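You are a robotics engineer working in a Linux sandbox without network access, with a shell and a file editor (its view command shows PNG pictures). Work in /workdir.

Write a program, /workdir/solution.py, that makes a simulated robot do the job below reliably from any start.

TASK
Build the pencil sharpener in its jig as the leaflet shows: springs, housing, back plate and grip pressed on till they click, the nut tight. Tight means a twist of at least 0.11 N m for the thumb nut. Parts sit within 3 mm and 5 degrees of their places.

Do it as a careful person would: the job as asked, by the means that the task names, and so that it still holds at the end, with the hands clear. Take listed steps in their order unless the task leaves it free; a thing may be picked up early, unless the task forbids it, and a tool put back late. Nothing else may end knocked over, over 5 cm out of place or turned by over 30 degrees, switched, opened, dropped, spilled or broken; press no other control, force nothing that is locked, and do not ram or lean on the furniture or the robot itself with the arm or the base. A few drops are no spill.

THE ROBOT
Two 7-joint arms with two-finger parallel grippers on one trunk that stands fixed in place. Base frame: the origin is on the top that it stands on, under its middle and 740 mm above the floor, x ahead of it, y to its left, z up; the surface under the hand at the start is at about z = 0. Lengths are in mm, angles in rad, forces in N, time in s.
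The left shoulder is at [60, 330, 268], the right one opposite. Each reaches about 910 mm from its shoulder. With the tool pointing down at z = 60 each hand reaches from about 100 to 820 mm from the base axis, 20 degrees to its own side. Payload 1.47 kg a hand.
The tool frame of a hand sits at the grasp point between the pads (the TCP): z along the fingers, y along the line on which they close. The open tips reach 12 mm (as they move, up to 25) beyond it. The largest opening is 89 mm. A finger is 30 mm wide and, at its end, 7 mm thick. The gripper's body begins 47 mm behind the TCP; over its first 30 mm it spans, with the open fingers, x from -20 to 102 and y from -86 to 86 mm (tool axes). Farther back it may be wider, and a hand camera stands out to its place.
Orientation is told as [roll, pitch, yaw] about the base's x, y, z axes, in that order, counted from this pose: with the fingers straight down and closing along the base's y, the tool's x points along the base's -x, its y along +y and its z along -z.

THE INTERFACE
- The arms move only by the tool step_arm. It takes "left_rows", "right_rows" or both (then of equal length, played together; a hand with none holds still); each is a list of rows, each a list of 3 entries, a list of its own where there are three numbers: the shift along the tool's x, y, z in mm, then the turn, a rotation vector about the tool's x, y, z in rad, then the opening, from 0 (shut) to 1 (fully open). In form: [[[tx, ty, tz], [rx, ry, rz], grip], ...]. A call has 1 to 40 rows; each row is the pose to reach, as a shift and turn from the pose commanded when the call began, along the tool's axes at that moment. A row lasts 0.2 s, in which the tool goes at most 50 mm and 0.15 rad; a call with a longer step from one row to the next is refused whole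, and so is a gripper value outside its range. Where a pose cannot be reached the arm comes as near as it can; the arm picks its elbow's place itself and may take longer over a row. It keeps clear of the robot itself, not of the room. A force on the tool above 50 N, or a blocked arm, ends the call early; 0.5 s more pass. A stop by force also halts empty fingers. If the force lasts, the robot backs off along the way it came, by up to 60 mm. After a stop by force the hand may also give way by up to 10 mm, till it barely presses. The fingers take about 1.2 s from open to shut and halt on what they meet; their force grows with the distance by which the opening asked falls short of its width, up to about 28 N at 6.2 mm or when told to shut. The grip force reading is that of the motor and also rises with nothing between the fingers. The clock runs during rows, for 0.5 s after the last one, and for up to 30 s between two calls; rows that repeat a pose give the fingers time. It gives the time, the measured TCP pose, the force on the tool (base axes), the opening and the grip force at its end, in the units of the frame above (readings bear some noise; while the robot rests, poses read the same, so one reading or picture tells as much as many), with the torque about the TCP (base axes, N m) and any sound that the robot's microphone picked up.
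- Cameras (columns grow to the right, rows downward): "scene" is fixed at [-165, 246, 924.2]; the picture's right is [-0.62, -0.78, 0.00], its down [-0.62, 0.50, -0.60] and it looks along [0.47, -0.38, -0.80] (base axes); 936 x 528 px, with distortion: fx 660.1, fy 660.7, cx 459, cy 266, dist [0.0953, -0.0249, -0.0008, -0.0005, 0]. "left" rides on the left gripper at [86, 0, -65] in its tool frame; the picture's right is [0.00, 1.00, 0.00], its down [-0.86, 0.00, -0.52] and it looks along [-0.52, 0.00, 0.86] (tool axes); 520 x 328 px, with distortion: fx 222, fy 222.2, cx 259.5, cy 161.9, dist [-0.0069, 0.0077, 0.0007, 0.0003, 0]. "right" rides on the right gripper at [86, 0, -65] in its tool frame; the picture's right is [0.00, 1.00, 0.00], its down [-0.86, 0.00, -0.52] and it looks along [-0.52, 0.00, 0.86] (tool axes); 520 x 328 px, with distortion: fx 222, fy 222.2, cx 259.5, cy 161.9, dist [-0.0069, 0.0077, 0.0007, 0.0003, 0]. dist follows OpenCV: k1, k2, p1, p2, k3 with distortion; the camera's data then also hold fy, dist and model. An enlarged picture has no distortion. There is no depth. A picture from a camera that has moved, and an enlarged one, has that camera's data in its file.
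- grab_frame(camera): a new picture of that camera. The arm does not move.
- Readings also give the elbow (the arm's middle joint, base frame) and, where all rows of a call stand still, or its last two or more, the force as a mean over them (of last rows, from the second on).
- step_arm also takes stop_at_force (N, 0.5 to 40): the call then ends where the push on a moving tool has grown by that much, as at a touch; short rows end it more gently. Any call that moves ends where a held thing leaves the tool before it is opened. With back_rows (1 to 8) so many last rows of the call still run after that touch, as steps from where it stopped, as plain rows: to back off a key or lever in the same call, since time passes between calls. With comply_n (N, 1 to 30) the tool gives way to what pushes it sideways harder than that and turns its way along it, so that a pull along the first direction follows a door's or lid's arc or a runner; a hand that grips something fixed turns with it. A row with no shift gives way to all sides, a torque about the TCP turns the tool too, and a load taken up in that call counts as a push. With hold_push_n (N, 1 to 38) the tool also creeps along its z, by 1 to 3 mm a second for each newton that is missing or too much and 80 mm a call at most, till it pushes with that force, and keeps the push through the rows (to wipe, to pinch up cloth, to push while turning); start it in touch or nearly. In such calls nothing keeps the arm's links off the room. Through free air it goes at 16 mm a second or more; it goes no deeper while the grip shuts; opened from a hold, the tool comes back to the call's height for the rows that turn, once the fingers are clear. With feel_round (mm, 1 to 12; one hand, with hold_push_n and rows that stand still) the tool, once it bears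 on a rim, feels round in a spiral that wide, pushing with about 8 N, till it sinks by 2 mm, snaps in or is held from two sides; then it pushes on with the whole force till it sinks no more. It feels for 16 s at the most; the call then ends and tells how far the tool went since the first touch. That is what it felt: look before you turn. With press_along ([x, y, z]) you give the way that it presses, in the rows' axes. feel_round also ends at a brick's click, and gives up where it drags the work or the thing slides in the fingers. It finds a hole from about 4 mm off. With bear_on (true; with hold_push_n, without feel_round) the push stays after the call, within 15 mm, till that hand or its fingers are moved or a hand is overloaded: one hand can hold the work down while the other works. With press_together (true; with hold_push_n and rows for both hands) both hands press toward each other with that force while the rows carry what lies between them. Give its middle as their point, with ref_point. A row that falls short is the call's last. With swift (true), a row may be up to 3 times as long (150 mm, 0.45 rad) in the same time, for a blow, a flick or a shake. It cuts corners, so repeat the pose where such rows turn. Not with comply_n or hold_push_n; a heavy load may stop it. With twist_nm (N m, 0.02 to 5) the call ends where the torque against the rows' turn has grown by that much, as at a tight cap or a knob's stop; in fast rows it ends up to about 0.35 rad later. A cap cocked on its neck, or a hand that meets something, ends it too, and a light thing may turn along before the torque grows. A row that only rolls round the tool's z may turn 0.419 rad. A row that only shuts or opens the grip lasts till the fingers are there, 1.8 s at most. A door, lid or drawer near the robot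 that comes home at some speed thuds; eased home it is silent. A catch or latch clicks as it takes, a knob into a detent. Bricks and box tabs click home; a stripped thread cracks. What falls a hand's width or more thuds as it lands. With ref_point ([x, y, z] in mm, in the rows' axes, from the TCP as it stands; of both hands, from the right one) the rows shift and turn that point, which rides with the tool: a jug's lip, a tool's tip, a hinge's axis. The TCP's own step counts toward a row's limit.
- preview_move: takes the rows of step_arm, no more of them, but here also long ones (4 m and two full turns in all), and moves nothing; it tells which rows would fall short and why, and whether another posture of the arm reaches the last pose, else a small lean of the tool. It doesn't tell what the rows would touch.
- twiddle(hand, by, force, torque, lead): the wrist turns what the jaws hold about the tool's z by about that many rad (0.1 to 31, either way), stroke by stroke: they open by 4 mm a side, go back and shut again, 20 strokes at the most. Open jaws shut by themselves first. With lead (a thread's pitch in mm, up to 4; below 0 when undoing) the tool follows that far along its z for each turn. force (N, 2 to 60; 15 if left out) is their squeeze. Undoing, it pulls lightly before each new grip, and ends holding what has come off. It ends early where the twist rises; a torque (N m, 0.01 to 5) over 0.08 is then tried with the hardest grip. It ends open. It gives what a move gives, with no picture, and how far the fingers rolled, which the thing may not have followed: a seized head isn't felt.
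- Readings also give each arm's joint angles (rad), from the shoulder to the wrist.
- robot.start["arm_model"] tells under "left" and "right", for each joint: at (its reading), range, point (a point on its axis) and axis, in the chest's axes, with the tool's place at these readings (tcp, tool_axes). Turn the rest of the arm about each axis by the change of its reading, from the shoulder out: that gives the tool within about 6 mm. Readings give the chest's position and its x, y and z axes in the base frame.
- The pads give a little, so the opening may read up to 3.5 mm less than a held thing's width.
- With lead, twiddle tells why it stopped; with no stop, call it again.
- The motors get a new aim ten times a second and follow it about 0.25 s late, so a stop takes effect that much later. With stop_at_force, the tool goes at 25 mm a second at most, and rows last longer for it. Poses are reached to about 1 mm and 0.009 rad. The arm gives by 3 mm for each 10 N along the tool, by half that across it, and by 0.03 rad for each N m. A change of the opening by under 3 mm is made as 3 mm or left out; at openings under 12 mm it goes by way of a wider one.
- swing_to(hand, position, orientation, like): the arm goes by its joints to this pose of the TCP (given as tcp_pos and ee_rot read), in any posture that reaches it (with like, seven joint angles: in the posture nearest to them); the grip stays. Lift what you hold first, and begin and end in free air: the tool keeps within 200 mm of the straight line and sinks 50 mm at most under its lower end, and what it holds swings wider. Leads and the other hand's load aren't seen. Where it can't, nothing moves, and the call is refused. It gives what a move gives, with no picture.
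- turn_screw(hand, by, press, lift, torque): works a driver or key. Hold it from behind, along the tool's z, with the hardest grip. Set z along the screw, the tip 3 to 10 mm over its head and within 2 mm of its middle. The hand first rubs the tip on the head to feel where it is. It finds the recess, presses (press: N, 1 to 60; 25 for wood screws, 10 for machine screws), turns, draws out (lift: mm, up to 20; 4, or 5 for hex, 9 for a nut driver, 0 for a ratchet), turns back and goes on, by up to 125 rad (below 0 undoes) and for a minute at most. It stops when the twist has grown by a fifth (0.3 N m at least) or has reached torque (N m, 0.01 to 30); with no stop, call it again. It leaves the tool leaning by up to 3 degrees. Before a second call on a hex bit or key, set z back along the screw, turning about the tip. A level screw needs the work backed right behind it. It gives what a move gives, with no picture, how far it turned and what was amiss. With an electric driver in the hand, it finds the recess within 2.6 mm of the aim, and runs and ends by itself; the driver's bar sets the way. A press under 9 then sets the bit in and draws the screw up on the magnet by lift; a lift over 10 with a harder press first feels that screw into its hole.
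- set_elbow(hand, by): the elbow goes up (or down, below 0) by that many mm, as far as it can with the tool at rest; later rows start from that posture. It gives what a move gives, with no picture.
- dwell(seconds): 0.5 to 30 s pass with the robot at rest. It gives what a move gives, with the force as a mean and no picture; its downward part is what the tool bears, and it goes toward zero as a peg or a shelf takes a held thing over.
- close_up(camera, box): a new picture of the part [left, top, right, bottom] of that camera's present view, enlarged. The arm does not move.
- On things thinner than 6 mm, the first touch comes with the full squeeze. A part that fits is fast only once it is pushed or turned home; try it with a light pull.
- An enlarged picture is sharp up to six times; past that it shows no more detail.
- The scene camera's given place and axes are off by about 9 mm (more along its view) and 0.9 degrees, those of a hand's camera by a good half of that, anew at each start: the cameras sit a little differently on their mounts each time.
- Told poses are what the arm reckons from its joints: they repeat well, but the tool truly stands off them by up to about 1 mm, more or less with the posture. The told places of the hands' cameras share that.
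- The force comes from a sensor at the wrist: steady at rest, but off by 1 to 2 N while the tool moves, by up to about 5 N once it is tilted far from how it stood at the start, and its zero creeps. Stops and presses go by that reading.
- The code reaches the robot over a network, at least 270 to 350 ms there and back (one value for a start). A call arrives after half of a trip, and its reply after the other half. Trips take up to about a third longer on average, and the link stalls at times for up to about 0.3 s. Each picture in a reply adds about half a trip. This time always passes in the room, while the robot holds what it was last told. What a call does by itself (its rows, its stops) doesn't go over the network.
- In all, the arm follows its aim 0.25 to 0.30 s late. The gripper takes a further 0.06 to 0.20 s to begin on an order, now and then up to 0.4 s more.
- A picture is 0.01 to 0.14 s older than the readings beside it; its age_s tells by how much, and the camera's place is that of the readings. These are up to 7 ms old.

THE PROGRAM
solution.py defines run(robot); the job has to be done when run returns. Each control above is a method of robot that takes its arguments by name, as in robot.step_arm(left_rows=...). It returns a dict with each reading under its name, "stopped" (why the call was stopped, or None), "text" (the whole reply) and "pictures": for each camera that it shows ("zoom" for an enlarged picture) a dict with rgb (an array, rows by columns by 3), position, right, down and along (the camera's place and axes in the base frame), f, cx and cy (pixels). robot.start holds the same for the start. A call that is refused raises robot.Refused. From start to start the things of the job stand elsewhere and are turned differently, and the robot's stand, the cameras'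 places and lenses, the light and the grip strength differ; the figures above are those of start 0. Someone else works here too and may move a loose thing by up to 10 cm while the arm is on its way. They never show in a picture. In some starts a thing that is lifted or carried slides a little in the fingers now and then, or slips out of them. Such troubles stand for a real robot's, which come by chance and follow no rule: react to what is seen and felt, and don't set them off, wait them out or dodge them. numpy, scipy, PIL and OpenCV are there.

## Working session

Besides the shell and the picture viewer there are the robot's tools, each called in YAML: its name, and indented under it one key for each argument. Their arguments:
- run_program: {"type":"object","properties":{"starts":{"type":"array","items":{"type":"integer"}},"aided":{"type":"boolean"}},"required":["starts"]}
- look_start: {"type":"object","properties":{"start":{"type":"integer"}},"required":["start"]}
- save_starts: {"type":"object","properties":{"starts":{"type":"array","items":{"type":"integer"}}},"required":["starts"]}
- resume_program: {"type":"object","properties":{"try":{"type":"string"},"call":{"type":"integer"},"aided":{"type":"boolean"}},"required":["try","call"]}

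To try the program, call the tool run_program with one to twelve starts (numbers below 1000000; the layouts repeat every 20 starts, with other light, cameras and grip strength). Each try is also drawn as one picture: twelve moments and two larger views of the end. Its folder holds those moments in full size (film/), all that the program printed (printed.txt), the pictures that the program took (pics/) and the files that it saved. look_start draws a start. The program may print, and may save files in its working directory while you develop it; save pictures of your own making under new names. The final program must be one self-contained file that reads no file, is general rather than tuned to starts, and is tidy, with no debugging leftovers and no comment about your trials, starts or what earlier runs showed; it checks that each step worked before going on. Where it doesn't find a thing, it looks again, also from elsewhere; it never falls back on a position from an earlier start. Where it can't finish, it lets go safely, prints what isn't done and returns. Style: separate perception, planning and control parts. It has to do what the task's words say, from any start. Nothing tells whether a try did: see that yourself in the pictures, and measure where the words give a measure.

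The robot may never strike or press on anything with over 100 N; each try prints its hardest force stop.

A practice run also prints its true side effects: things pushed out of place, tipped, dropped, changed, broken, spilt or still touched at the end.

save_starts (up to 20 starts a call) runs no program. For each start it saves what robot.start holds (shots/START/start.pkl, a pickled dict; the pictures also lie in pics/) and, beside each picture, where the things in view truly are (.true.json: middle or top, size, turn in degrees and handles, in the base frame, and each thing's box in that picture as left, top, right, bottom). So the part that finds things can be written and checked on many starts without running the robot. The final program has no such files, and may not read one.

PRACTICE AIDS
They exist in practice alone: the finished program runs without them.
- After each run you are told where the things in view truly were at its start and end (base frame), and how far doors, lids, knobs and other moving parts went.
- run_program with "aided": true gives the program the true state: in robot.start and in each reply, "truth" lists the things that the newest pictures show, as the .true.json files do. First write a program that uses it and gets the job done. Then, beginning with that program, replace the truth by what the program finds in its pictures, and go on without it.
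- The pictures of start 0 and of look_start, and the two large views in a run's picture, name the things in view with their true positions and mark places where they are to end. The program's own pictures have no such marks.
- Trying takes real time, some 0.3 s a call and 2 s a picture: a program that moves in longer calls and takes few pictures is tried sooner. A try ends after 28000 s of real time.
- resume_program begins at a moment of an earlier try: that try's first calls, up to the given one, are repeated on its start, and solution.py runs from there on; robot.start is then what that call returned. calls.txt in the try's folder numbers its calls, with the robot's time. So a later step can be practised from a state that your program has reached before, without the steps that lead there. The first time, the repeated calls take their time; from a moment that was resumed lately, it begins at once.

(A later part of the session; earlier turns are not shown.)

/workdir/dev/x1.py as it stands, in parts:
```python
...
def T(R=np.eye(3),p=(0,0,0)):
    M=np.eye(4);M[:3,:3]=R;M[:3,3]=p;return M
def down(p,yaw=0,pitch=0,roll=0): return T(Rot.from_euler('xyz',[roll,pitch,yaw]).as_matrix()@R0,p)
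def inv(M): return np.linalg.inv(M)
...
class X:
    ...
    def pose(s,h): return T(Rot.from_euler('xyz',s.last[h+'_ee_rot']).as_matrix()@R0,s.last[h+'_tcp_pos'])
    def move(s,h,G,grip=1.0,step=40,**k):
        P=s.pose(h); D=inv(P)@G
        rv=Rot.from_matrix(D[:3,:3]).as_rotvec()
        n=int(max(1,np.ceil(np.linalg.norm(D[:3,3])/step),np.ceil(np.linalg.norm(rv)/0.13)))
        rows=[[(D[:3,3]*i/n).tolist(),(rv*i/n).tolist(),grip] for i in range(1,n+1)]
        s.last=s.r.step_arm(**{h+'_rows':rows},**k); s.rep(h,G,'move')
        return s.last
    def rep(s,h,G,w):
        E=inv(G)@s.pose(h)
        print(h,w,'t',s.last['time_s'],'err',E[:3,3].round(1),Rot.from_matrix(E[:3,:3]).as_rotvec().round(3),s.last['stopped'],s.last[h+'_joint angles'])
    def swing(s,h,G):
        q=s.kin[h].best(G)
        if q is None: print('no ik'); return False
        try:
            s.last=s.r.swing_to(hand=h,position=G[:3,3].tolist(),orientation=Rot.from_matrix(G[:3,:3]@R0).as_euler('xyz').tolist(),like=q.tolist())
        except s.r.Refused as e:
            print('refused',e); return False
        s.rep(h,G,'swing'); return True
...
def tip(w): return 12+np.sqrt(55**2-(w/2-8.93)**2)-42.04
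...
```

View /workdir/pics/m.png

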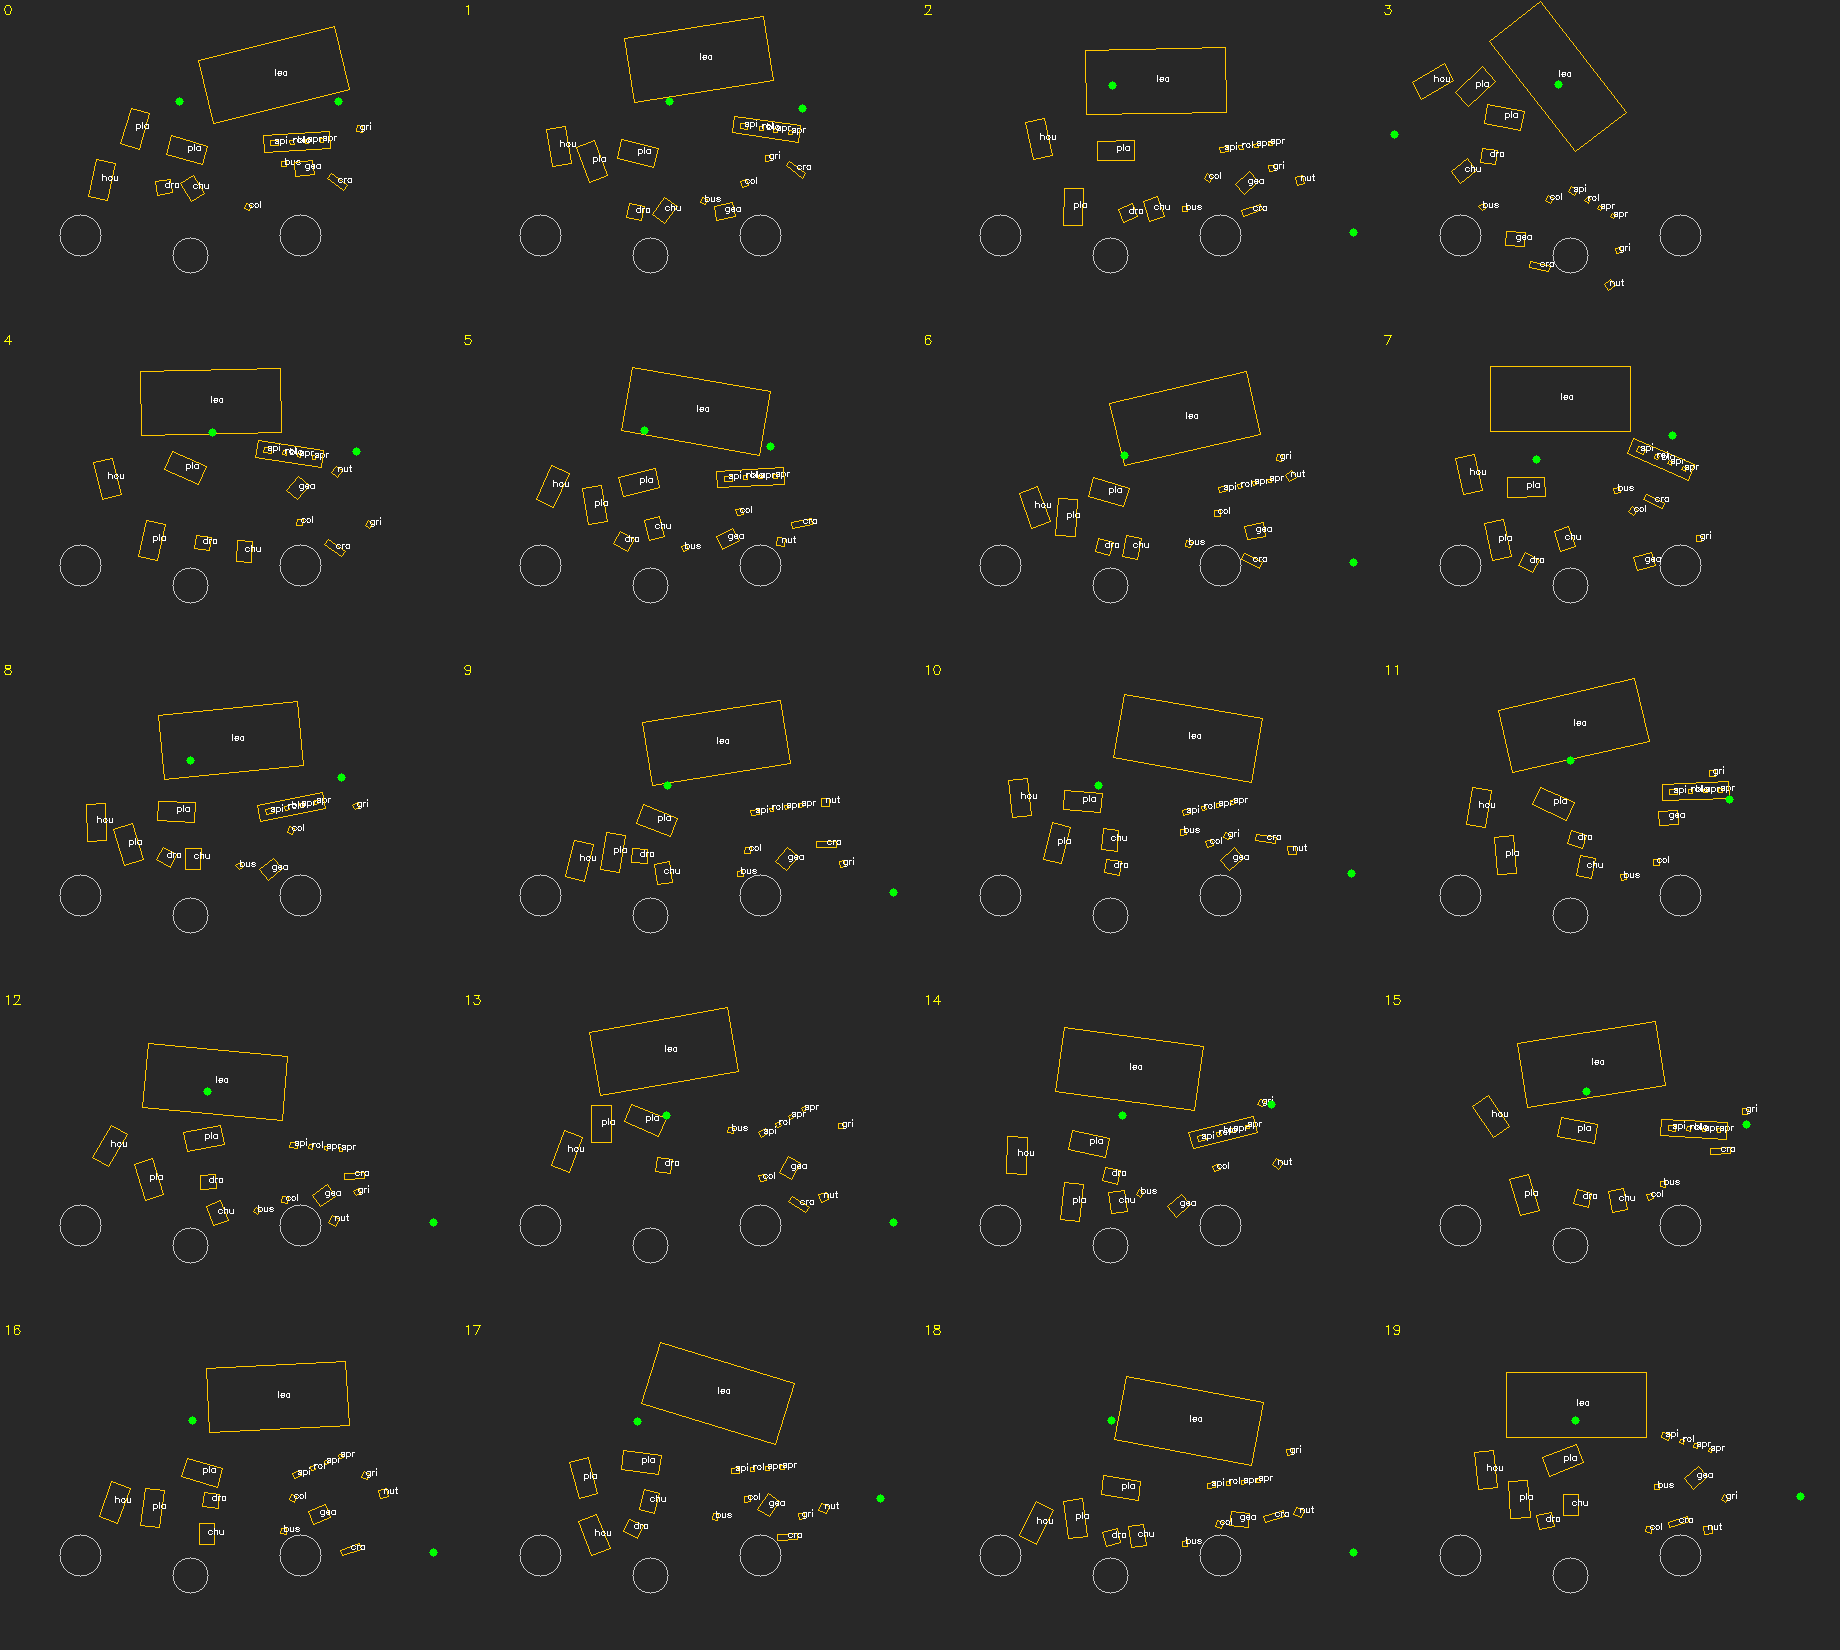

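```bash
cd /workdir; cat dev/x1.py > solution.py; cat >> solution.py <<'E'
D=np.diag([-1.,1,-1,1])
B={'right':np.array([60.,-330]),'left':np.array([60.,330])}
def hand(h,r,az,z,turn,lean=0):
    return T(Rot.from_euler('ZY',[az+np.pi+turn,-lean]).as_matrix(),[*(B[h]+r*np.array([np.cos(az),np.sin(az)])),z])@D
def rows(P,Gs,g=.4):
    return [[(inv(P)@G)[:3,3].tolist(),Rot.from_matrix((inv(P)@G)[:3,:3]).as_rotvec().tolist(),g] for G in Gs]
def run(robot):
    x=X(robot); h='right'
    x.move('left',down([400,0,420])); x.swing('left',hand('left',330,0,400,0))
    x.move(h,down([330,-480,420])); x.swing(h,hand(h,280,0,200,0))
    r=robot.preview_move(right_rows=rows(x.pose(h),[hand(h,280,0,100,0),hand(h,150,0,30,0)])); print({k:v for k,v in r.items() if k!='pictures'})
    r=robot.preview_move(right_rows=rows(x.pose(h),[hand(h,280,0,100,0),hand(h,250,0,30,0)])); print({k:v for k,v in r.items() if k!='pictures'})
    for turn in (0,.5,1.0):
      for lean in (0,.15,.3,.45,.6):
        rs=np.arange(250,50,-10.)
        r=robot.preview_move(right_rows=rows(x.pose(h),[hand(h,280,0,26,turn,lean)]+[hand(h,q,0,26,turn,lean) for q in rs])); print(turn,lean,r['text'][:330].replace('\n',' | '))
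    for z in (80,140,200,300,400):
        r=robot.preview_move(right_rows=rows(x.pose(h),[hand(h,280,0,z,0,0)]+[hand(h,q,0,z,0,0) for q in rs])); print('z',z,r['text'][:230].replace('\n',' | '))
    G=down([300,-130,150],0); x.swing(h,G)
    def corr(G,n):
        for k in range(n):
            x.last=robot.step_arm(right_rows=rows(x.pose(h),[G])); x.rep(h,G,'corr')
    corr(G,4); x.last=robot.dwell(seconds=1); x.rep(h,G,'dwell')
    for z in (140,130,125,120,130):
        G=down([300,-130,z],0); P=x.pose(h); dz=P[2,3]-z
        x.last=robot.step_arm(right_rows=[[[0,0,dz*k/4],[0,0,0],.4] for k in (1,2,3,4)]); x.rep(h,G,'down')
    for d in ([.3,0,0],[.3,0,0],[-.3,0,0],[-.3,0,0],[0,.3,0],[0,.3,0],[0,-.3,0],[0,-.3,0],[1,1,0],[-1,-1,0],[0,0,0],[0,0,0]):
        P=x.pose(h); x.last=robot.step_arm(right_rows=[[d,[0,0,0],.4]]); print(d,(inv(P)@x.pose(h))[:3,3].round(2),x.last['right_ee_rot'],x.last['right_ft_force'])
    print(x.last['text'])
E
```

```text
(no output)
```

run_program:
  starts: [8]
  aided: true

```text
start 8: the program ran to its end; ended at 48 s after 49 calls; force stops 0; side effects: none; picture: runs/013_start8/film.png
truly, at the start (base frame, mm): chuck middle [169.0, -10.0, 23.0], turned -91.0 degrees; front plate middle [211.0, 184.0, 29.0], turned -73.0 degrees; bush middle [147.0, -149.0, 7.0], turned -54.0 degrees; spindle middle [312.0, -240.0, 44.0], turned -79.0 degrees; fluted roller middle [321.0, -291.0, 26.0], turned -79.0 degrees; ring gear middle [137.0, -243.0, 4.0], turned -51.0 degrees; clear drawer middle [173.0, 70.0, 27.0], turned -118.0 degrees; collar middle [253.0, -303.0, 4.0], turned -107.0 degrees; feed spring middle [330.0, -335.0, 27.0], turned -79.0 degrees; feed spring middle [338.0, -379.0, 27.0], turned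 -79.0 degrees; housing middle [278.0, 280.0, 26.0], turned -88.0 degrees; back plate middle [310.0, 41.0, 6.0], turned -3.0 degrees; crank grip middle [327.0, -499.0, 13.0], turned -56.0 degrees; leaflet middle [524.0, -123.0, 133.0], turned -84.0 degrees; pegged block middle [324.0, -305.0, 12.0], turned -79.0 degrees
truly, at the end (base frame, mm): chuck middle [169.0, -10.0, 23.0], turned -91.0 degrees; front plate middle [211.0, 184.0, 29.0], turned -73.0 degrees; bush middle [147.0, -149.0, 7.0], turned -54.0 degrees; spindle middle [312.0, -240.0, 44.0], turned -79.0 degrees; fluted roller middle [321.0, -291.0, 26.0], turned -79.0 degrees; ring gear middle [137.0, -243.0, 4.0], turned -51.0 degrees; clear drawer middle [173.0, 70.0, 27.0], turned -118.0 degrees; collar middle [253.0, -303.0, 4.0], turned -107.0 degrees; crank middle [240.0, -436.0, 12.0], turned -98.0 degrees; feed spring middle [330.0, -335.0, 27.0], turned -79.0 degrees; feed spring middle [338.0, -379.0, 27.0], turned -79.0 degrees; housing middle [278.0, 280.0, 26.0], turned -88.0 degrees; back plate middle [310.0, 41.0, 6.0], turned -3.0 degrees; pegged block middle [324.0, -305.0, 12.0], turned -79.0 degrees; leaflet middle [524.0, -123.0, 133.0], turned -84.0 degrees
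, 0.88, -2.45]
right corr t 25.3 err [-0.9  0.5  0.5] [-0.004 -0.005  0.002] None [0.716, -0.44, -0.019, 2.705, -0.012, 0.869, -2.435]
right dwell t 27.1 err [-0.9  0.6  0.4] [-0.004 -0.005  0.002] None [0.716, -0.44, -0.021, 2.705, -0.012, 0.869, -2.435]
right down t 28.7 err [-0.6  0.3 -0.1] [-0.004 -0.005  0.002] None [0.716, -0.421, -0.021, 2.721, -0.012, 0.834, -2.435]
right down t 30.3 err [-0.8  0.3  0. ] [-0.004 -0.005  0.002] None [0.716, -0.396, -0.023, 2.735, -0.012, 0.796, -2.435]
right down t 32.0 err [-0.9  0.6 -0.6] [-0.004 -0.005  0.002] None [0.716, -0.384, -0.023, 2.74, -0.012, 0.778, -2.435]
right down t 33.6 err [-0.6  0.2  0.4] [-0.004 -0.005  0.002] None [0.716, -0.37, -0.023, 2.751, -0.012, 0.756, -2.435]
right down t 35.2 err [-0.3  0.1  0.3] [-0.006 -0.005  0.002] None [0.717, -0.396, -0.023, 2.737, -0.012, 0.794, -2.435]
[0.3, 0, 0] [ 0.  -0.1  0.2] [0.004, -0.005, -0.002] [0.0, 0.0, -0.1]
[0.3, 0, 0] [0.  0.1 0. ] [0.004, -0.005, -0.002] [0.0, 0.2, 0.0]
[-0.3, 0, 0] [0. 0. 0.] [0.004, -0.005, -0.002] [0.2, 0.2, 0.0]
[-0.3, 0, 0] [0. 0. 0.] [0.004, -0.005, -0.002] [0.2, 0.1, -0.1]
[0, 0.3, 0] [0. 0. 0.] [0.004, -0.005, -0.002] [0.1, 0.1, 0.0]
[0, 0.3, 0] [-0.3   1.3  -0.09] [0.004, -0.005, -0.002] [0.0, 0.3, 0.0]
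[0, -0.3, 0] [-0.  0.  0.] [0.004, -0.005, -0.002] [0.0, 0.2, 0.0]
[0, -0.3, 0] [ 0.3  -1.2  -0.01] [0.004, -0.005, -0.002] [0.1, 0.1, 0.0]
[1, 1, 0] [0.7 1.4 0. ] [0.004, -0.005, -0.002] [0.2, 0.0, 0.0]
[-1, -1, 0] [-0.8 -1.5 -0. ] [0.004, -0.005, -0.003] [0.2, 0.2, 0.0]
[0, 0, 0] [ 0. -0.  0.] [0.004, -0.005, -0.002] [0.1, 0.1, 0.0]
[0, 0, 0] [0. 0. 0.] [0.004, -0.005, -0.002] [0.1, 0.1, 0.1]
time_s: 47.5
left_tcp_pos: [390.4, 329.9, 399.7]
left_ee_rot: [-0.002, -0.002, 3.14]
left_ft_force: [0.1, 0.2, -0.2]
left_mean force: [0.11, 0.37, -0.05]
left_ft_torque: [-0.03, 0.01, 0.0]
left_grip_width: 88.8
left_gripper_force: 0.1
left_joint angles: [-0.019, -0.463, 0.016, 1.988, 0.005, 1.618, -0.007]
left_elbow: [-24.1, 328.0, 554.0]
right_tcp_pos: [300.4, -129.9, 129.6]
right_ee_rot: [0.004, -0.005, -0.002]
right_ft_force: [0.1, 0.1, 0.1]
right_mean force: [0.11, 0.12, 0.08]
right_ft_torque: [-0.01, 0.02, 0.0]
right_grip_width: 36.0
right_gripper_force: 0.0
right_joint angles: [0.717, -0.396, -0.023, 2.737, -0.014, 0.794, -2.435]
right_elbow: [11.9, -373.1, 559.1]
right joints allow a turn about the tool's z of: [6.283, -1.396]
chest position: [0.2, -0.0, 268.0]
chest axes: [[1.0, 0.0, 0.0], [0.0, 1.0, 0.0], [0.0, 0.0, 1.0]]
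```

```bash
cd /workdir; cat runs/013_start8/printed.txt | cut -c1-900
```

```text
left move t 1.3 err [0.5 0.5 0.7] [ 0.002 -0.002  0.   ] None [0.496, 0.035, 0.284, 1.45, -0.01, 1.656, -2.363]
left swing t 5.0 err [0.3 0.1 0.2] [ 0.004 -0.002  0.002] None [-0.019, -0.463, 0.016, 1.988, 0.003, 1.62, -0.007]
right move t 6.4 err [-0.3  0.1 -0.6] [ 0.    -0.004  0.   ] None [-1.086, -0.571, 0.367, 1.958, 0.199, 1.717, 2.398]
right swing t 10.2 err [-0.2 -0.4  0.2] [ 0.004 -0.002 -0.   ] None [0.0, -0.653, -0.002, 2.693, 0.003, 1.103, -0.002]
{'stopped': None, 'text': 'right hand would fall short: row 2 (row 2: joint 2, 4 at its end (1 is at the shoulder); short by 25.0 mm and 0.0 rad; another posture of the arm reaches the last pose)', 'right hand would fall short': 'row 2 (row 2: joint 2, 4 at its end (1 is at the shoulder); short by 25.0 mm and 0.0 rad; another posture of the arm reaches the last pose)', 'truth': [{'name': 'chuck', 'centre': [169.0, -10.0, 23.0], 'size': [46.0, 63.0, 46.0], 'yaw': -91.0, 'tilt': 0, 'foot_top_z': [0.0, 46.0]}, {'name': 'front plate', 'centre': [211.0, 184.0, 29.0], 'size': [58.0, 112.0, 58.0], 'yaw': -73.0, 'tilt': 0, 'foot_top_z': [0.0, 58.0]}, {'name': 'bush', 'centre': [147.0, -149.0, 7.0], 'size': [16.0, 16.0, 14.0], 'yaw': -54.0, 'tilt': 0, 'foot_top_z': [0.0, 14.0]}, {'name': 'spindle', 'centre': [312.0, -240.0, 44.0], 'size': [23.0, 16.0, 84.0], 'yaw': -79.0, 'tilt': 0, 'foot_top_z':
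{'stopped': None, 'text': 'every row is in reach', 'every row is in reach': '', 'truth': [{'name': 'chuck', 'centre': [169.0, -10.0, 23.0], 'size': [46.0, 63.0, 46.0], 'yaw': -91.0, 'tilt': 0, 'foot_top_z': [0.0, 46.0]}, {'name': 'front plate', 'centre': [211.0, 184.0, 29.0], 'size': [58.0, 112.0, 58.0], 'yaw': -73.0, 'tilt': 0, 'foot_top_z': [0.0, 58.0]}, {'name': 'bush', 'centre': [147.0, -149.0, 7.0], 'size': [16.0, 16.0, 14.0], 'yaw': -54.0, 'tilt': 0, 'foot_top_z': [0.0, 14.0]}, {'name': 'spindle', 'centre': [312.0, -240.0, 44.0], 'size': [23.0, 16.0, 84.0], 'yaw': -79.0, 'tilt': 0, 'foot_top_z': [2.0, 86.0]}, {'name': 'fluted roller', 'centre': [321.0, -291.0, 26.0], 'size': [12.0, 12.0, 28.0], 'yaw': -79.0, 'tilt': 0, 'foot_top_z': [12.0, 40.0]}, {'name': 'ring gear', 'centre': [137.0, -243.0, 4.0], 'size': [56.0, 42.0, 8.0], 'yaw': -51.0, 'tilt': 0, 'foot_top_z': [0.0, 8.0]}, {'n
0 0 right hand would fall short: row 10, 11, 12, 13, 14, 15, 16, 17, 18, 19, 20, 21 (row 10: joint 4 at its end (1 is at the shoulder); short by 10.0 mm and 0.0 rad; no clear posture reaches the last pose from here)
0 0.15 right hand would fall short: row 14, 15, 16, 17, 18, 19, 20, 21 (row 14: joint 4 at its end (1 is at the shoulder); short by 10.0 mm and 0.0 rad; no clear posture reaches the last pose from here)
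0 0.3 right hand would fall short: row 17, 18, 19, 20, 21 (row 17: the arm would meet the robot's body; short by 4.0 mm and 0.0 rad; no clear posture reaches the last pose from here)
0 0.45 right hand would fall short: row 19, 20, 21 (row 19: the arm would meet the robot's body; short by 11.0 mm and 0.0 rad; no clear posture reaches the last pose from here)
0 0.6 right hand would fall short: row 20, 21 (row 20: the arm would meet the robot's body; short by 11.0 mm and 0.0 rad; no clear posture reaches the last pose from here)
0.5 0 right hand would fall short: row 10, 11, 12, 13, 14, 15, 16, 17, 18, 19, 20, 21 (row 10: joint 4 at its end (1 is at the shoulder); short by 10.0 mm and 0.0 rad; no clear posture reaches the last pose from here)
0.5 0.15 right hand would fall short: row 12, 14, 15, 16, 17, 18, 19, 20, 21 (row 12: the arm would meet the robot's body; short by 10.0 mm and 0.0 rad; no clear posture reaches the last pose from here)
0.5 0.3 right hand would fall short: row 17, 18, 19, 20, 21 (row 17: the arm would meet the robot's body; short by 10.0 mm and 0.0 rad; no clear posture reaches the last pose from here)
0.5 0.45 right hand would fall short: row 17, 18, 19, 20, 21 (row 17: the arm would meet the robot's body; short by 9.0 mm and 0.0 rad; no clear posture reaches the last pose from here)
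0.5 0.6 right hand would fall short: row 17, 18, 19, 20, 21 (row 17: the arm would meet the robot's body; short by 9.0 mm and 0.0 rad; no clear posture reaches the last pose from here)
1.0 0 right hand would fall short: row 10, 11, 12, 13, 14, 15, 16, 17, 18, 19, 20, 21 (row 10: joint 4 at its end (1 is at the shoulder); short by 10.0 mm and 0.0 rad; no clear posture reaches the last pose from here)
1.0 0.15 right hand would fall short: row 13, 14, 15, 16, 17, 18, 19, 20, 21 (row 13: joint 4 at its end (1 is at the shoulder); short by 11.0 mm and 0.0 rad; no clear posture reaches the last pose from here)
1.0 0.3 right hand would fall short: row 14, 15, 16, 17, 18, 19, 20, 21 (row 14: the arm would meet the robot's body; short by 9.0 mm and 0.0 rad; no clear posture reaches the last pose from here)
1.0 0.45 right hand would fall short: row 15, 16, 17, 18, 19, 20, 21 (row 15: the arm would meet the robot's body; short by 13.0 mm and 0.0 rad; no clear posture reaches the last pose from here)
1.0 0.6 right hand would fall short: row 15, 16, 17, 18, 19, 20, 21 (row 15: the arm would meet the robot's body; short by 13.0 mm and 0.0 rad; no clear posture reaches the last pose from here)
z 80 right hand would fall short: row 12, 13, 14, 15, 16, 17, 18, 19, 20, 21 (row 12: joint 2, 4 at its end (1 is at the shoulder); short by 5.0 mm and 0.0 rad; no clear posture reaches the last pose from here)
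z 140 right hand would fall short: row 15, 16, 17, 18, 19, 20, 21 (row 15: the arm would meet the robot's body; short by 10.0 mm and 0.0 rad; no clear posture reaches the last pose from here)
z 200 right hand would fall short: row 15, 16, 17, 18, 19, 20, 21 (row 15: the arm would meet the robot's body; short by 5.0 mm and 0.0 rad; no clear posture reaches the last pose from here)
z 300 right hand would fall short: row 20, 21 (row 20: the arm would meet the robot's body; short by 7.0 mm and 0.0 rad; no clear posture reaches the last pose from here; it does with the tool turned by [-0.367, -0.367, 0.0] rad about t
z 400 every row is in reach
right swing t 20.7 err [-0.4  0.  -0.1] [-0.003 -0.005  0.002] None [0.714, -0.442, -0.021, 2.705, -0.012, 0.873, -2.435]
right corr t 22.2 err [ 0.3 -0.1  0.4] [0.004 0.004 0.002] None [0.716, -0.435, -0.021, 2.698, -0.01, 0.883, -2.436]
right corr t 23.2 err [ 0.3 -0.1  0.4] [0.004 0.004 0.002] None [0.716, -0.435, -0.021, 2.698, -0.01, 0.883, -2.436]
right corr t 24.2 err [ 0.3 -0.2 -0.8] [-0.005  0.002 -0.007] None [0.717, -0.443, -0.026, 2.702, -0.007, 0.88, -2.45]
right corr t 25.3 err [-0.9  0.5  0.5] [-0.004 -0.005  0.002] None [0.716, -0.44, -0.019, 2.705, -0.012, 0.869, -2.435]
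right dwell t 27.1 err [-0.9  0.6  0.4] [-0.004 -0.005  0.002] None [0.716, -0.44, -0.021, 2.705, -0.012, 0.869, -2.435]
right down t 28.7 err [-0.6  0.3 -0.1] [-0.004 -0.005  0.002] None [0.716, -0.421, -0.021, 2.721, -0.012, 0.834, -2.435]
right down t 30.3 err [-0.8  0.3  0. ] [-0.004 -0.005  0.002] None [0.716, -0.396, -0.023, 2.735, -0.012, 0.796, -2.435]
right down t 32.0 err [-0.9  0.6 -0.6] [-0.004 -0.005  0.002] None [0.716, -0.384, -0.023, 2.74, -0.012, 0.778, -2.435]
right down t 33.6 err [-0.6  0.2  0.4] [-0.004 -0.005  0.002] None [0.716, -0.37, -0.023, 2.751, -0.012, 0.756, -2.435]
right down t 35.2 err [-0.3  0.1  0.3] [-0.006 -0.005  0.002] None [0.717, -0.396, -0.023, 2.737, -0.012, 0.794, -2.435]
[0.3, 0, 0] [ 0.  -0.1  0.2] [0.004, -0.005, -0.002] [0.0, 0.0, -0.1]
[0.3, 0, 0] [0.  0.1 0. ] [0.004, -0.005, -0.002] [0.0, 0.2, 0.0]
[-0.3, 0, 0] [0. 0. 0.] [0.004, -0.005, -0.002] [0.2, 0.2, 0.0]
[-0.3, 0, 0] [0. 0. 0.] [0.004, -0.005, -0.002] [0.2, 0.1, -0.1]
[0, 0.3, 0] [0. 0. 0.] [0.004, -0.005, -0.002] [0.1, 0.1, 0.0]
[0, 0.3, 0] [-0.3   1.3  -0.09] [0.004, -0.005, -0.002] [0.0, 0.3, 0.0]
[0, -0.3, 0] [-0.  0.  0.] [0.004, -0.005, -0.002] [0.0, 0.2, 0.0]
[0, -0.3, 0] [ 0.3  -1.2  -0.01] [0.004, -0.005, -0.002] [0.1, 0.1, 0.0]
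[1, 1, 0] [0.7 1.4 0. ] [0.004, -0.005, -0.002] [0.2, 0.0, 0.0]
[-1, -1, 0] [-0.8 -1.5 -0. ] [0.004, -0.005, -0.003] [0.2, 0.2, 0.0]
[0, 0, 0] [ 0. -0.  0.] [0.004, -0.005, -0.002] [0.1, 0.1, 0.0]
[0, 0, 0] [0. 0. 0.] [0.004, -0.005, -0.002] [0.1, 0.1, 0.1]
time_s: 47.5
left_tcp_pos: [390.4, 329.9, 399.7]
left_ee_rot: [-0.002, -0.002, 3.14]
left_ft_force: [0.1, 0.2, -0.2]
left_mean force: [0.11, 0.37, -0.05]
left_ft_torque: [-0.03, 0.01, 0.0]
left_grip_width: 88.8
left_gripper_force: 0.1
left_joint angles: [-0.019, -0.463, 0.016, 1.988, 0.005, 1.618, -0.007]
left_elbow: [-24.1, 328.0, 554.0]
right_tcp_pos: [300.4, -129.9, 129.6]
right_ee_rot: [0.004, -0.005, -0.002]
right_ft_force: [0.1, 0.1, 0.1]
right_mean force: [0.11, 0.12, 0.08]
right_ft_torque: [-0.01, 0.02, 0.0]
right_grip_width: 36.0
right_gripper_force: 0.0
right_joint angles: [0.717, -0.396, -0.023, 2.737, -0.014, 0.794, -2.435]
right_elbow: [11.9, -373.1, 559.1]
right joints allow a turn about the tool's z of: [6.283, -1.396]
chest position: [0.2, -0.0, 268.0]
chest axes: [[1.0, 0.0, 0.0], [0.0, 1.0, 0.0], [0.0, 0.0, 1.0]]
```

```bash
cd /workdir
cat dev/x1.py > solution.py; cat >> solution.py <<'E'
D=np.diag([-1.,1,-1,1])
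B={'right':np.array([60.,-330]),'left':np.array([60.,330])}
def hand(h,r,az,z,turn,lean=0):
    return T(Rot.from_euler('ZY',[az+np.pi+turn,-lean]).as_matrix(),[*(B[h]+r*np.array([np.cos(az),np.sin(az)])),z])@D
def rows(P,Gs,g=.4):
    return [[(inv(P)@G)[:3,3].tolist(),Rot.from_matrix((inv(P)@G)[:3,:3]).as_rotvec().tolist(),g] for G in Gs]
def V(M): return np.r_[M[:3,3],Rot.from_matrix(M[:3,:3]).as_rotvec()*1000]
def run(robot):
    np.set_printoptions(suppress=True,precision=2,linewidth=200)
    x=X(robot); h='right'
    x.move('left',down([400,0,420])); x.swing('left',hand('left',330,0,400,0))
    x.move(h,down([330,-480,420])); x.swing(h,hand(h,280,0,200,0)); x.move(h,x.pose(h),.3)
    for turn in (0,.25,.5):
      for lean in (.3,.45,.6):
        rs=np.arange(130,60,-5.)
        r=robot.preview_move(right_rows=rows(x.pose(h),[hand(h,280,0,26,turn,lean)]+[hand(h,q,0,26,turn,lean) for q in rs],.3)); t=r['text']; print(turn,lean,rs[int(t.split('(row ')[1].split(':')[0])-2],t.split('(row ')[1][:70])
    G=down([300,-130,150],0); x.swing(h,G); C=G
    def go(Gs,g=.3,**k):
        nonlocal C
        x.last=robot.step_arm(right_rows=rows(C,Gs,g),**k); C=Gs[-1]
    rng=np.random.default_rng(0)
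    print('pos steps')
    for i in range(24):
        P=x.pose(h); C0=C; go([T(p=rng.normal(0,.6,3))@G]); print('want',V(inv(P)@C),'did',V(inv(P)@x.pose(h)))
    print('rot steps')
    for i in range(20):
        P=x.pose(h); go([G@T(Rot.from_rotvec(rng.normal(0,.005,3)).as_matrix())]); print('want',V(inv(P)@C),'did',V(inv(P)@x.pose(h)))
    print('vertical')
    for i in range(16):
        n=[1,1,3,6][i%4]; Q=T(p=[*rng.normal(0,.5,2),(-1)**i*3])@G; A=C
        go([T(p=Q[:3,3]+[0,0,(A[2,3]-Q[2,3])*(1-k/n)],R=Q[:3,:3]) for k in range(1,n+1)],**({'stop_at_force':5} if i>=8 else {})); print(n,'res',V(inv(C)@x.pose(h)),x.last['time_s'])
    print('wiggle')
    for i in range(8):
        go([G@T(Rot.from_rotvec([0,0,[.04,.1][i%2]]).as_matrix(),[0,0,-4]),G]); print('res',V(inv(C)@x.pose(h)))
    # touch the grey block with shut fingers
    def touch(p,yaw,g,f,z0,z1,step,**k):
        x.swing(h,down([*p,130],yaw)); x.move(h,down([*p,z0],yaw),g)
        x.move(h,down([*p,z1],yaw),g,step=step,stop_at_force=f,**k); print('touch',p,f,step,'tipz',x.pose(h)[2,3]-tip(x.last['right_grip_width']),x.last['right_ft_force'],x.last['stopped'],x.last['time_s'])
        x.last=robot.dwell(seconds=.5); print('   then',x.pose(h)[2,3]-tip(x.last['right_grip_width']),x.last['right_ft_force'])
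    for f,step in ((2,1),(3,.5),(4,2),(4,5),(10,1)):
        touch((240,-118.6),0,0,f,55,40,step)
        P=x.pose(h); x.move(h,T(p=[0,0,-1])@P,0); print('   1mm more',x.pose(h)[2,3]-P[2,3],x.last['right_ft_force'])
        x.move(h,T(p=[0,0,30])@P,0)
    touch((240,-118.6),0,0,3,55,40,1); print(x.last['text'])
    x.last=robot.step_arm(right_rows=[[[0,0,0],[0,0,0],0]]*10,hold_push_n=25); print(x.last['text']); x.move(h,T(p=[0,0,30])@x.pose(h),0)
    # finger's outer side against the far rim of the grey block (top 22.5, base 10) and the table beside the base
    for off,dx in ((9,0),(12,0),(15,0),(17,0),(9,14),(12,16)):
        touch((296.05-29.5+off+6,-118.6),np.pi/2,.135,3,65,30,1) if dx==0 else None
        x.move(h,T(p=[0,0,50])@x.pose(h),.135)
E
```

```text
(no output)
```

run_program:
  starts: [8]
  aided: true

```text
start 8: the program ran to its end; ended at 205 s after 141 calls; force stops 0; side effects: none; picture: runs/014_start8/film.png
truly, at the start (base frame, mm): chuck middle [169.0, -10.0, 23.0], turned -91.0 degrees; front plate middle [211.0, 184.0, 29.0], turned -73.0 degrees; bush middle [147.0, -149.0, 7.0], turned -54.0 degrees; spindle middle [312.0, -240.0, 44.0], turned -79.0 degrees; fluted roller middle [321.0, -291.0, 26.0], turned -79.0 degrees; ring gear middle [137.0, -243.0, 4.0], turned -51.0 degrees; clear drawer middle [173.0, 70.0, 27.0], turned -118.0 degrees; collar middle [253.0, -303.0, 4.0], turned -107.0 degrees; feed spring middle [330.0, -335.0, 27.0], turned -79.0 degrees; feed spring middle [338.0, -379.0, 27.0], turned -79.0 degrees; housing middle [278.0, 280.0, 26.0], turned -88.0 degrees; back plate middle [310.0, 41.0, 6.0], turned -3.0 degrees; crank grip middle [327.0, -499.0, 13.0], turned -56.0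 degrees; leaflet middle [524.0, -123.0, 133.0], turned -84.0 degrees; pegged block middle [324.0, -305.0, 12.0], turned -79.0 degrees
truly, at the end (base frame, mm): chuck middle [169.0, -10.0, 23.0], turned -91.0 degrees; front plate middle [211.0, 184.0, 29.0], turned -73.0 degrees; bush middle [147.0, -149.0, 7.0], turned -54.0 degrees; spindle middle [312.0, -240.0, 44.0], turned -79.0 degrees; fluted roller middle [321.0, -291.0, 26.0], turned -79.0 degrees; ring gear middle [137.0, -243.0, 4.0], turned -51.0 degrees; clear drawer middle [173.0, 70.0, 27.0], turned -118.0 degrees; collar middle [253.0, -303.0, 4.0], turned -107.0 degrees; crank middle [240.0, -436.0, 12.0], turned -98.0 degrees; feed spring middle [330.0, -335.0, 27.0], turned -79.0 degrees; feed spring middle [338.0, -379.0, 27.0], turned -79.0 degrees; housing middle [278.0, 280.0, 26.0], turned -88.0 degrees; back plate middle [310.0, 41.0, 6.0], turned -3.0 degrees; leaflet middle [524.0, -123.0, 133.0], turned -84.0 degrees; pegged block middle [324.0, -305.0, 12.0], turned -79.0 degrees
ed; the commanded pose now lies on the row's line, as far along as the tool got [0.693, -0.117, 0.065, 2.822, 0.017, 0.435, 2.311]
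touch (284.55, -118.6) 3 1 tipz 15.418099996449506 [0.0, 0.4, 0.6] stopped in row 28 (right hand): the force on the tool changed by as much as was asked; the commanded pose now lies on the row's line, as far along as the tool got 175.0
   then 15.418099996449506 [-0.1, 0.2, 0.4]
right move t 177.5 err [ 0.5  0.  -0.1] [0. 0. 0.] None [0.691, -0.302, 0.068, 2.794, 0.033, 0.646, 2.299]
right swing t 178.7 err [ 0.2 -0.3 -0.1] [ 0. -0. -0.] None [0.682, -0.405, 0.068, 2.738, 0.037, 0.805, 2.288]
right move t 179.9 err [-0.4  0.4  0.3] [-0.    0.    0.01] None [0.665, -0.201, 0.093, 2.801, 0.035, 0.546, 2.3]
right move t 187.2 err [ 0.3 -0.2 -5.2] [-0.  0. -0.] stopped in row 32 (right hand): the force on the tool changed by as much as was asked; the commanded pose now lies on the row's line, as far along as the tool got [0.654, -0.089, 0.098, 2.817, 0.021, 0.417, 2.3]
touch (287.55, -118.6) 3 1 tipz 10.318099996449511 [-0.2, 0.1, 0.6] stopped in row 32 (right hand): the force on the tool changed by as much as was asked; the commanded pose now lies on the row's line, as far along as the tool got 187.2
   then 10.318099996449511 [-0.1, 0.0, 0.6]
right move t 189.7 err [0.5 0.6 0. ] [ 0.01 -0.    0.  ] None [0.656, -0.281, 0.099, 2.794, 0.045, 0.623, 2.281]
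right swing t 191.0 err [-0.3 -0.3 -0.4] [ 0. -0. -0.] None [0.703, -0.396, 0.044, 2.733, 0.023, 0.801, 2.295]
right move t 192.2 err [0.4 0.9 0.4] [-0.01  0.01  0.01] None [0.686, -0.197, 0.065, 2.796, 0.024, 0.55, 2.304]
right move t 199.4 err [-0.1 -0.4 -5.2] [-0. -0. -0.] stopped in row 32 (right hand): the force on the tool changed by as much as was asked; the commanded pose now lies on the row's line, as far along as the tool got [0.679, -0.084, 0.066, 2.812, 0.026, 0.414, 2.288]
touch (289.55, -118.6) 3 1 tipz 10.318099996449511 [-0.6, 0.1, 1.0] stopped in row 32 (right hand): the force on the tool changed by as much as was asked; the commanded pose now lies on the row's line, as far along as the tool got 199.4
   then 10.318099996449511 [-0.2, 0.4, 0.6]
right move t 201.9 err [-0.1  0.7 -0.3] [ 0. -0. -0.] None [0.677, -0.272, 0.072, 2.787, 0.042, 0.623, 2.279]
right move t 203.2 err [0.1 0.5 0.1] [-0.  0.  0.] None [0.67, -0.412, 0.075, 2.728, 0.047, 0.824, 2.274]
right move t 204.4 err [-0.1 -0.6 -0.3] [ 0. -0. -0.] None [0.66, -0.504, 0.077, 2.637, 0.051, 1.005, 2.269]
```

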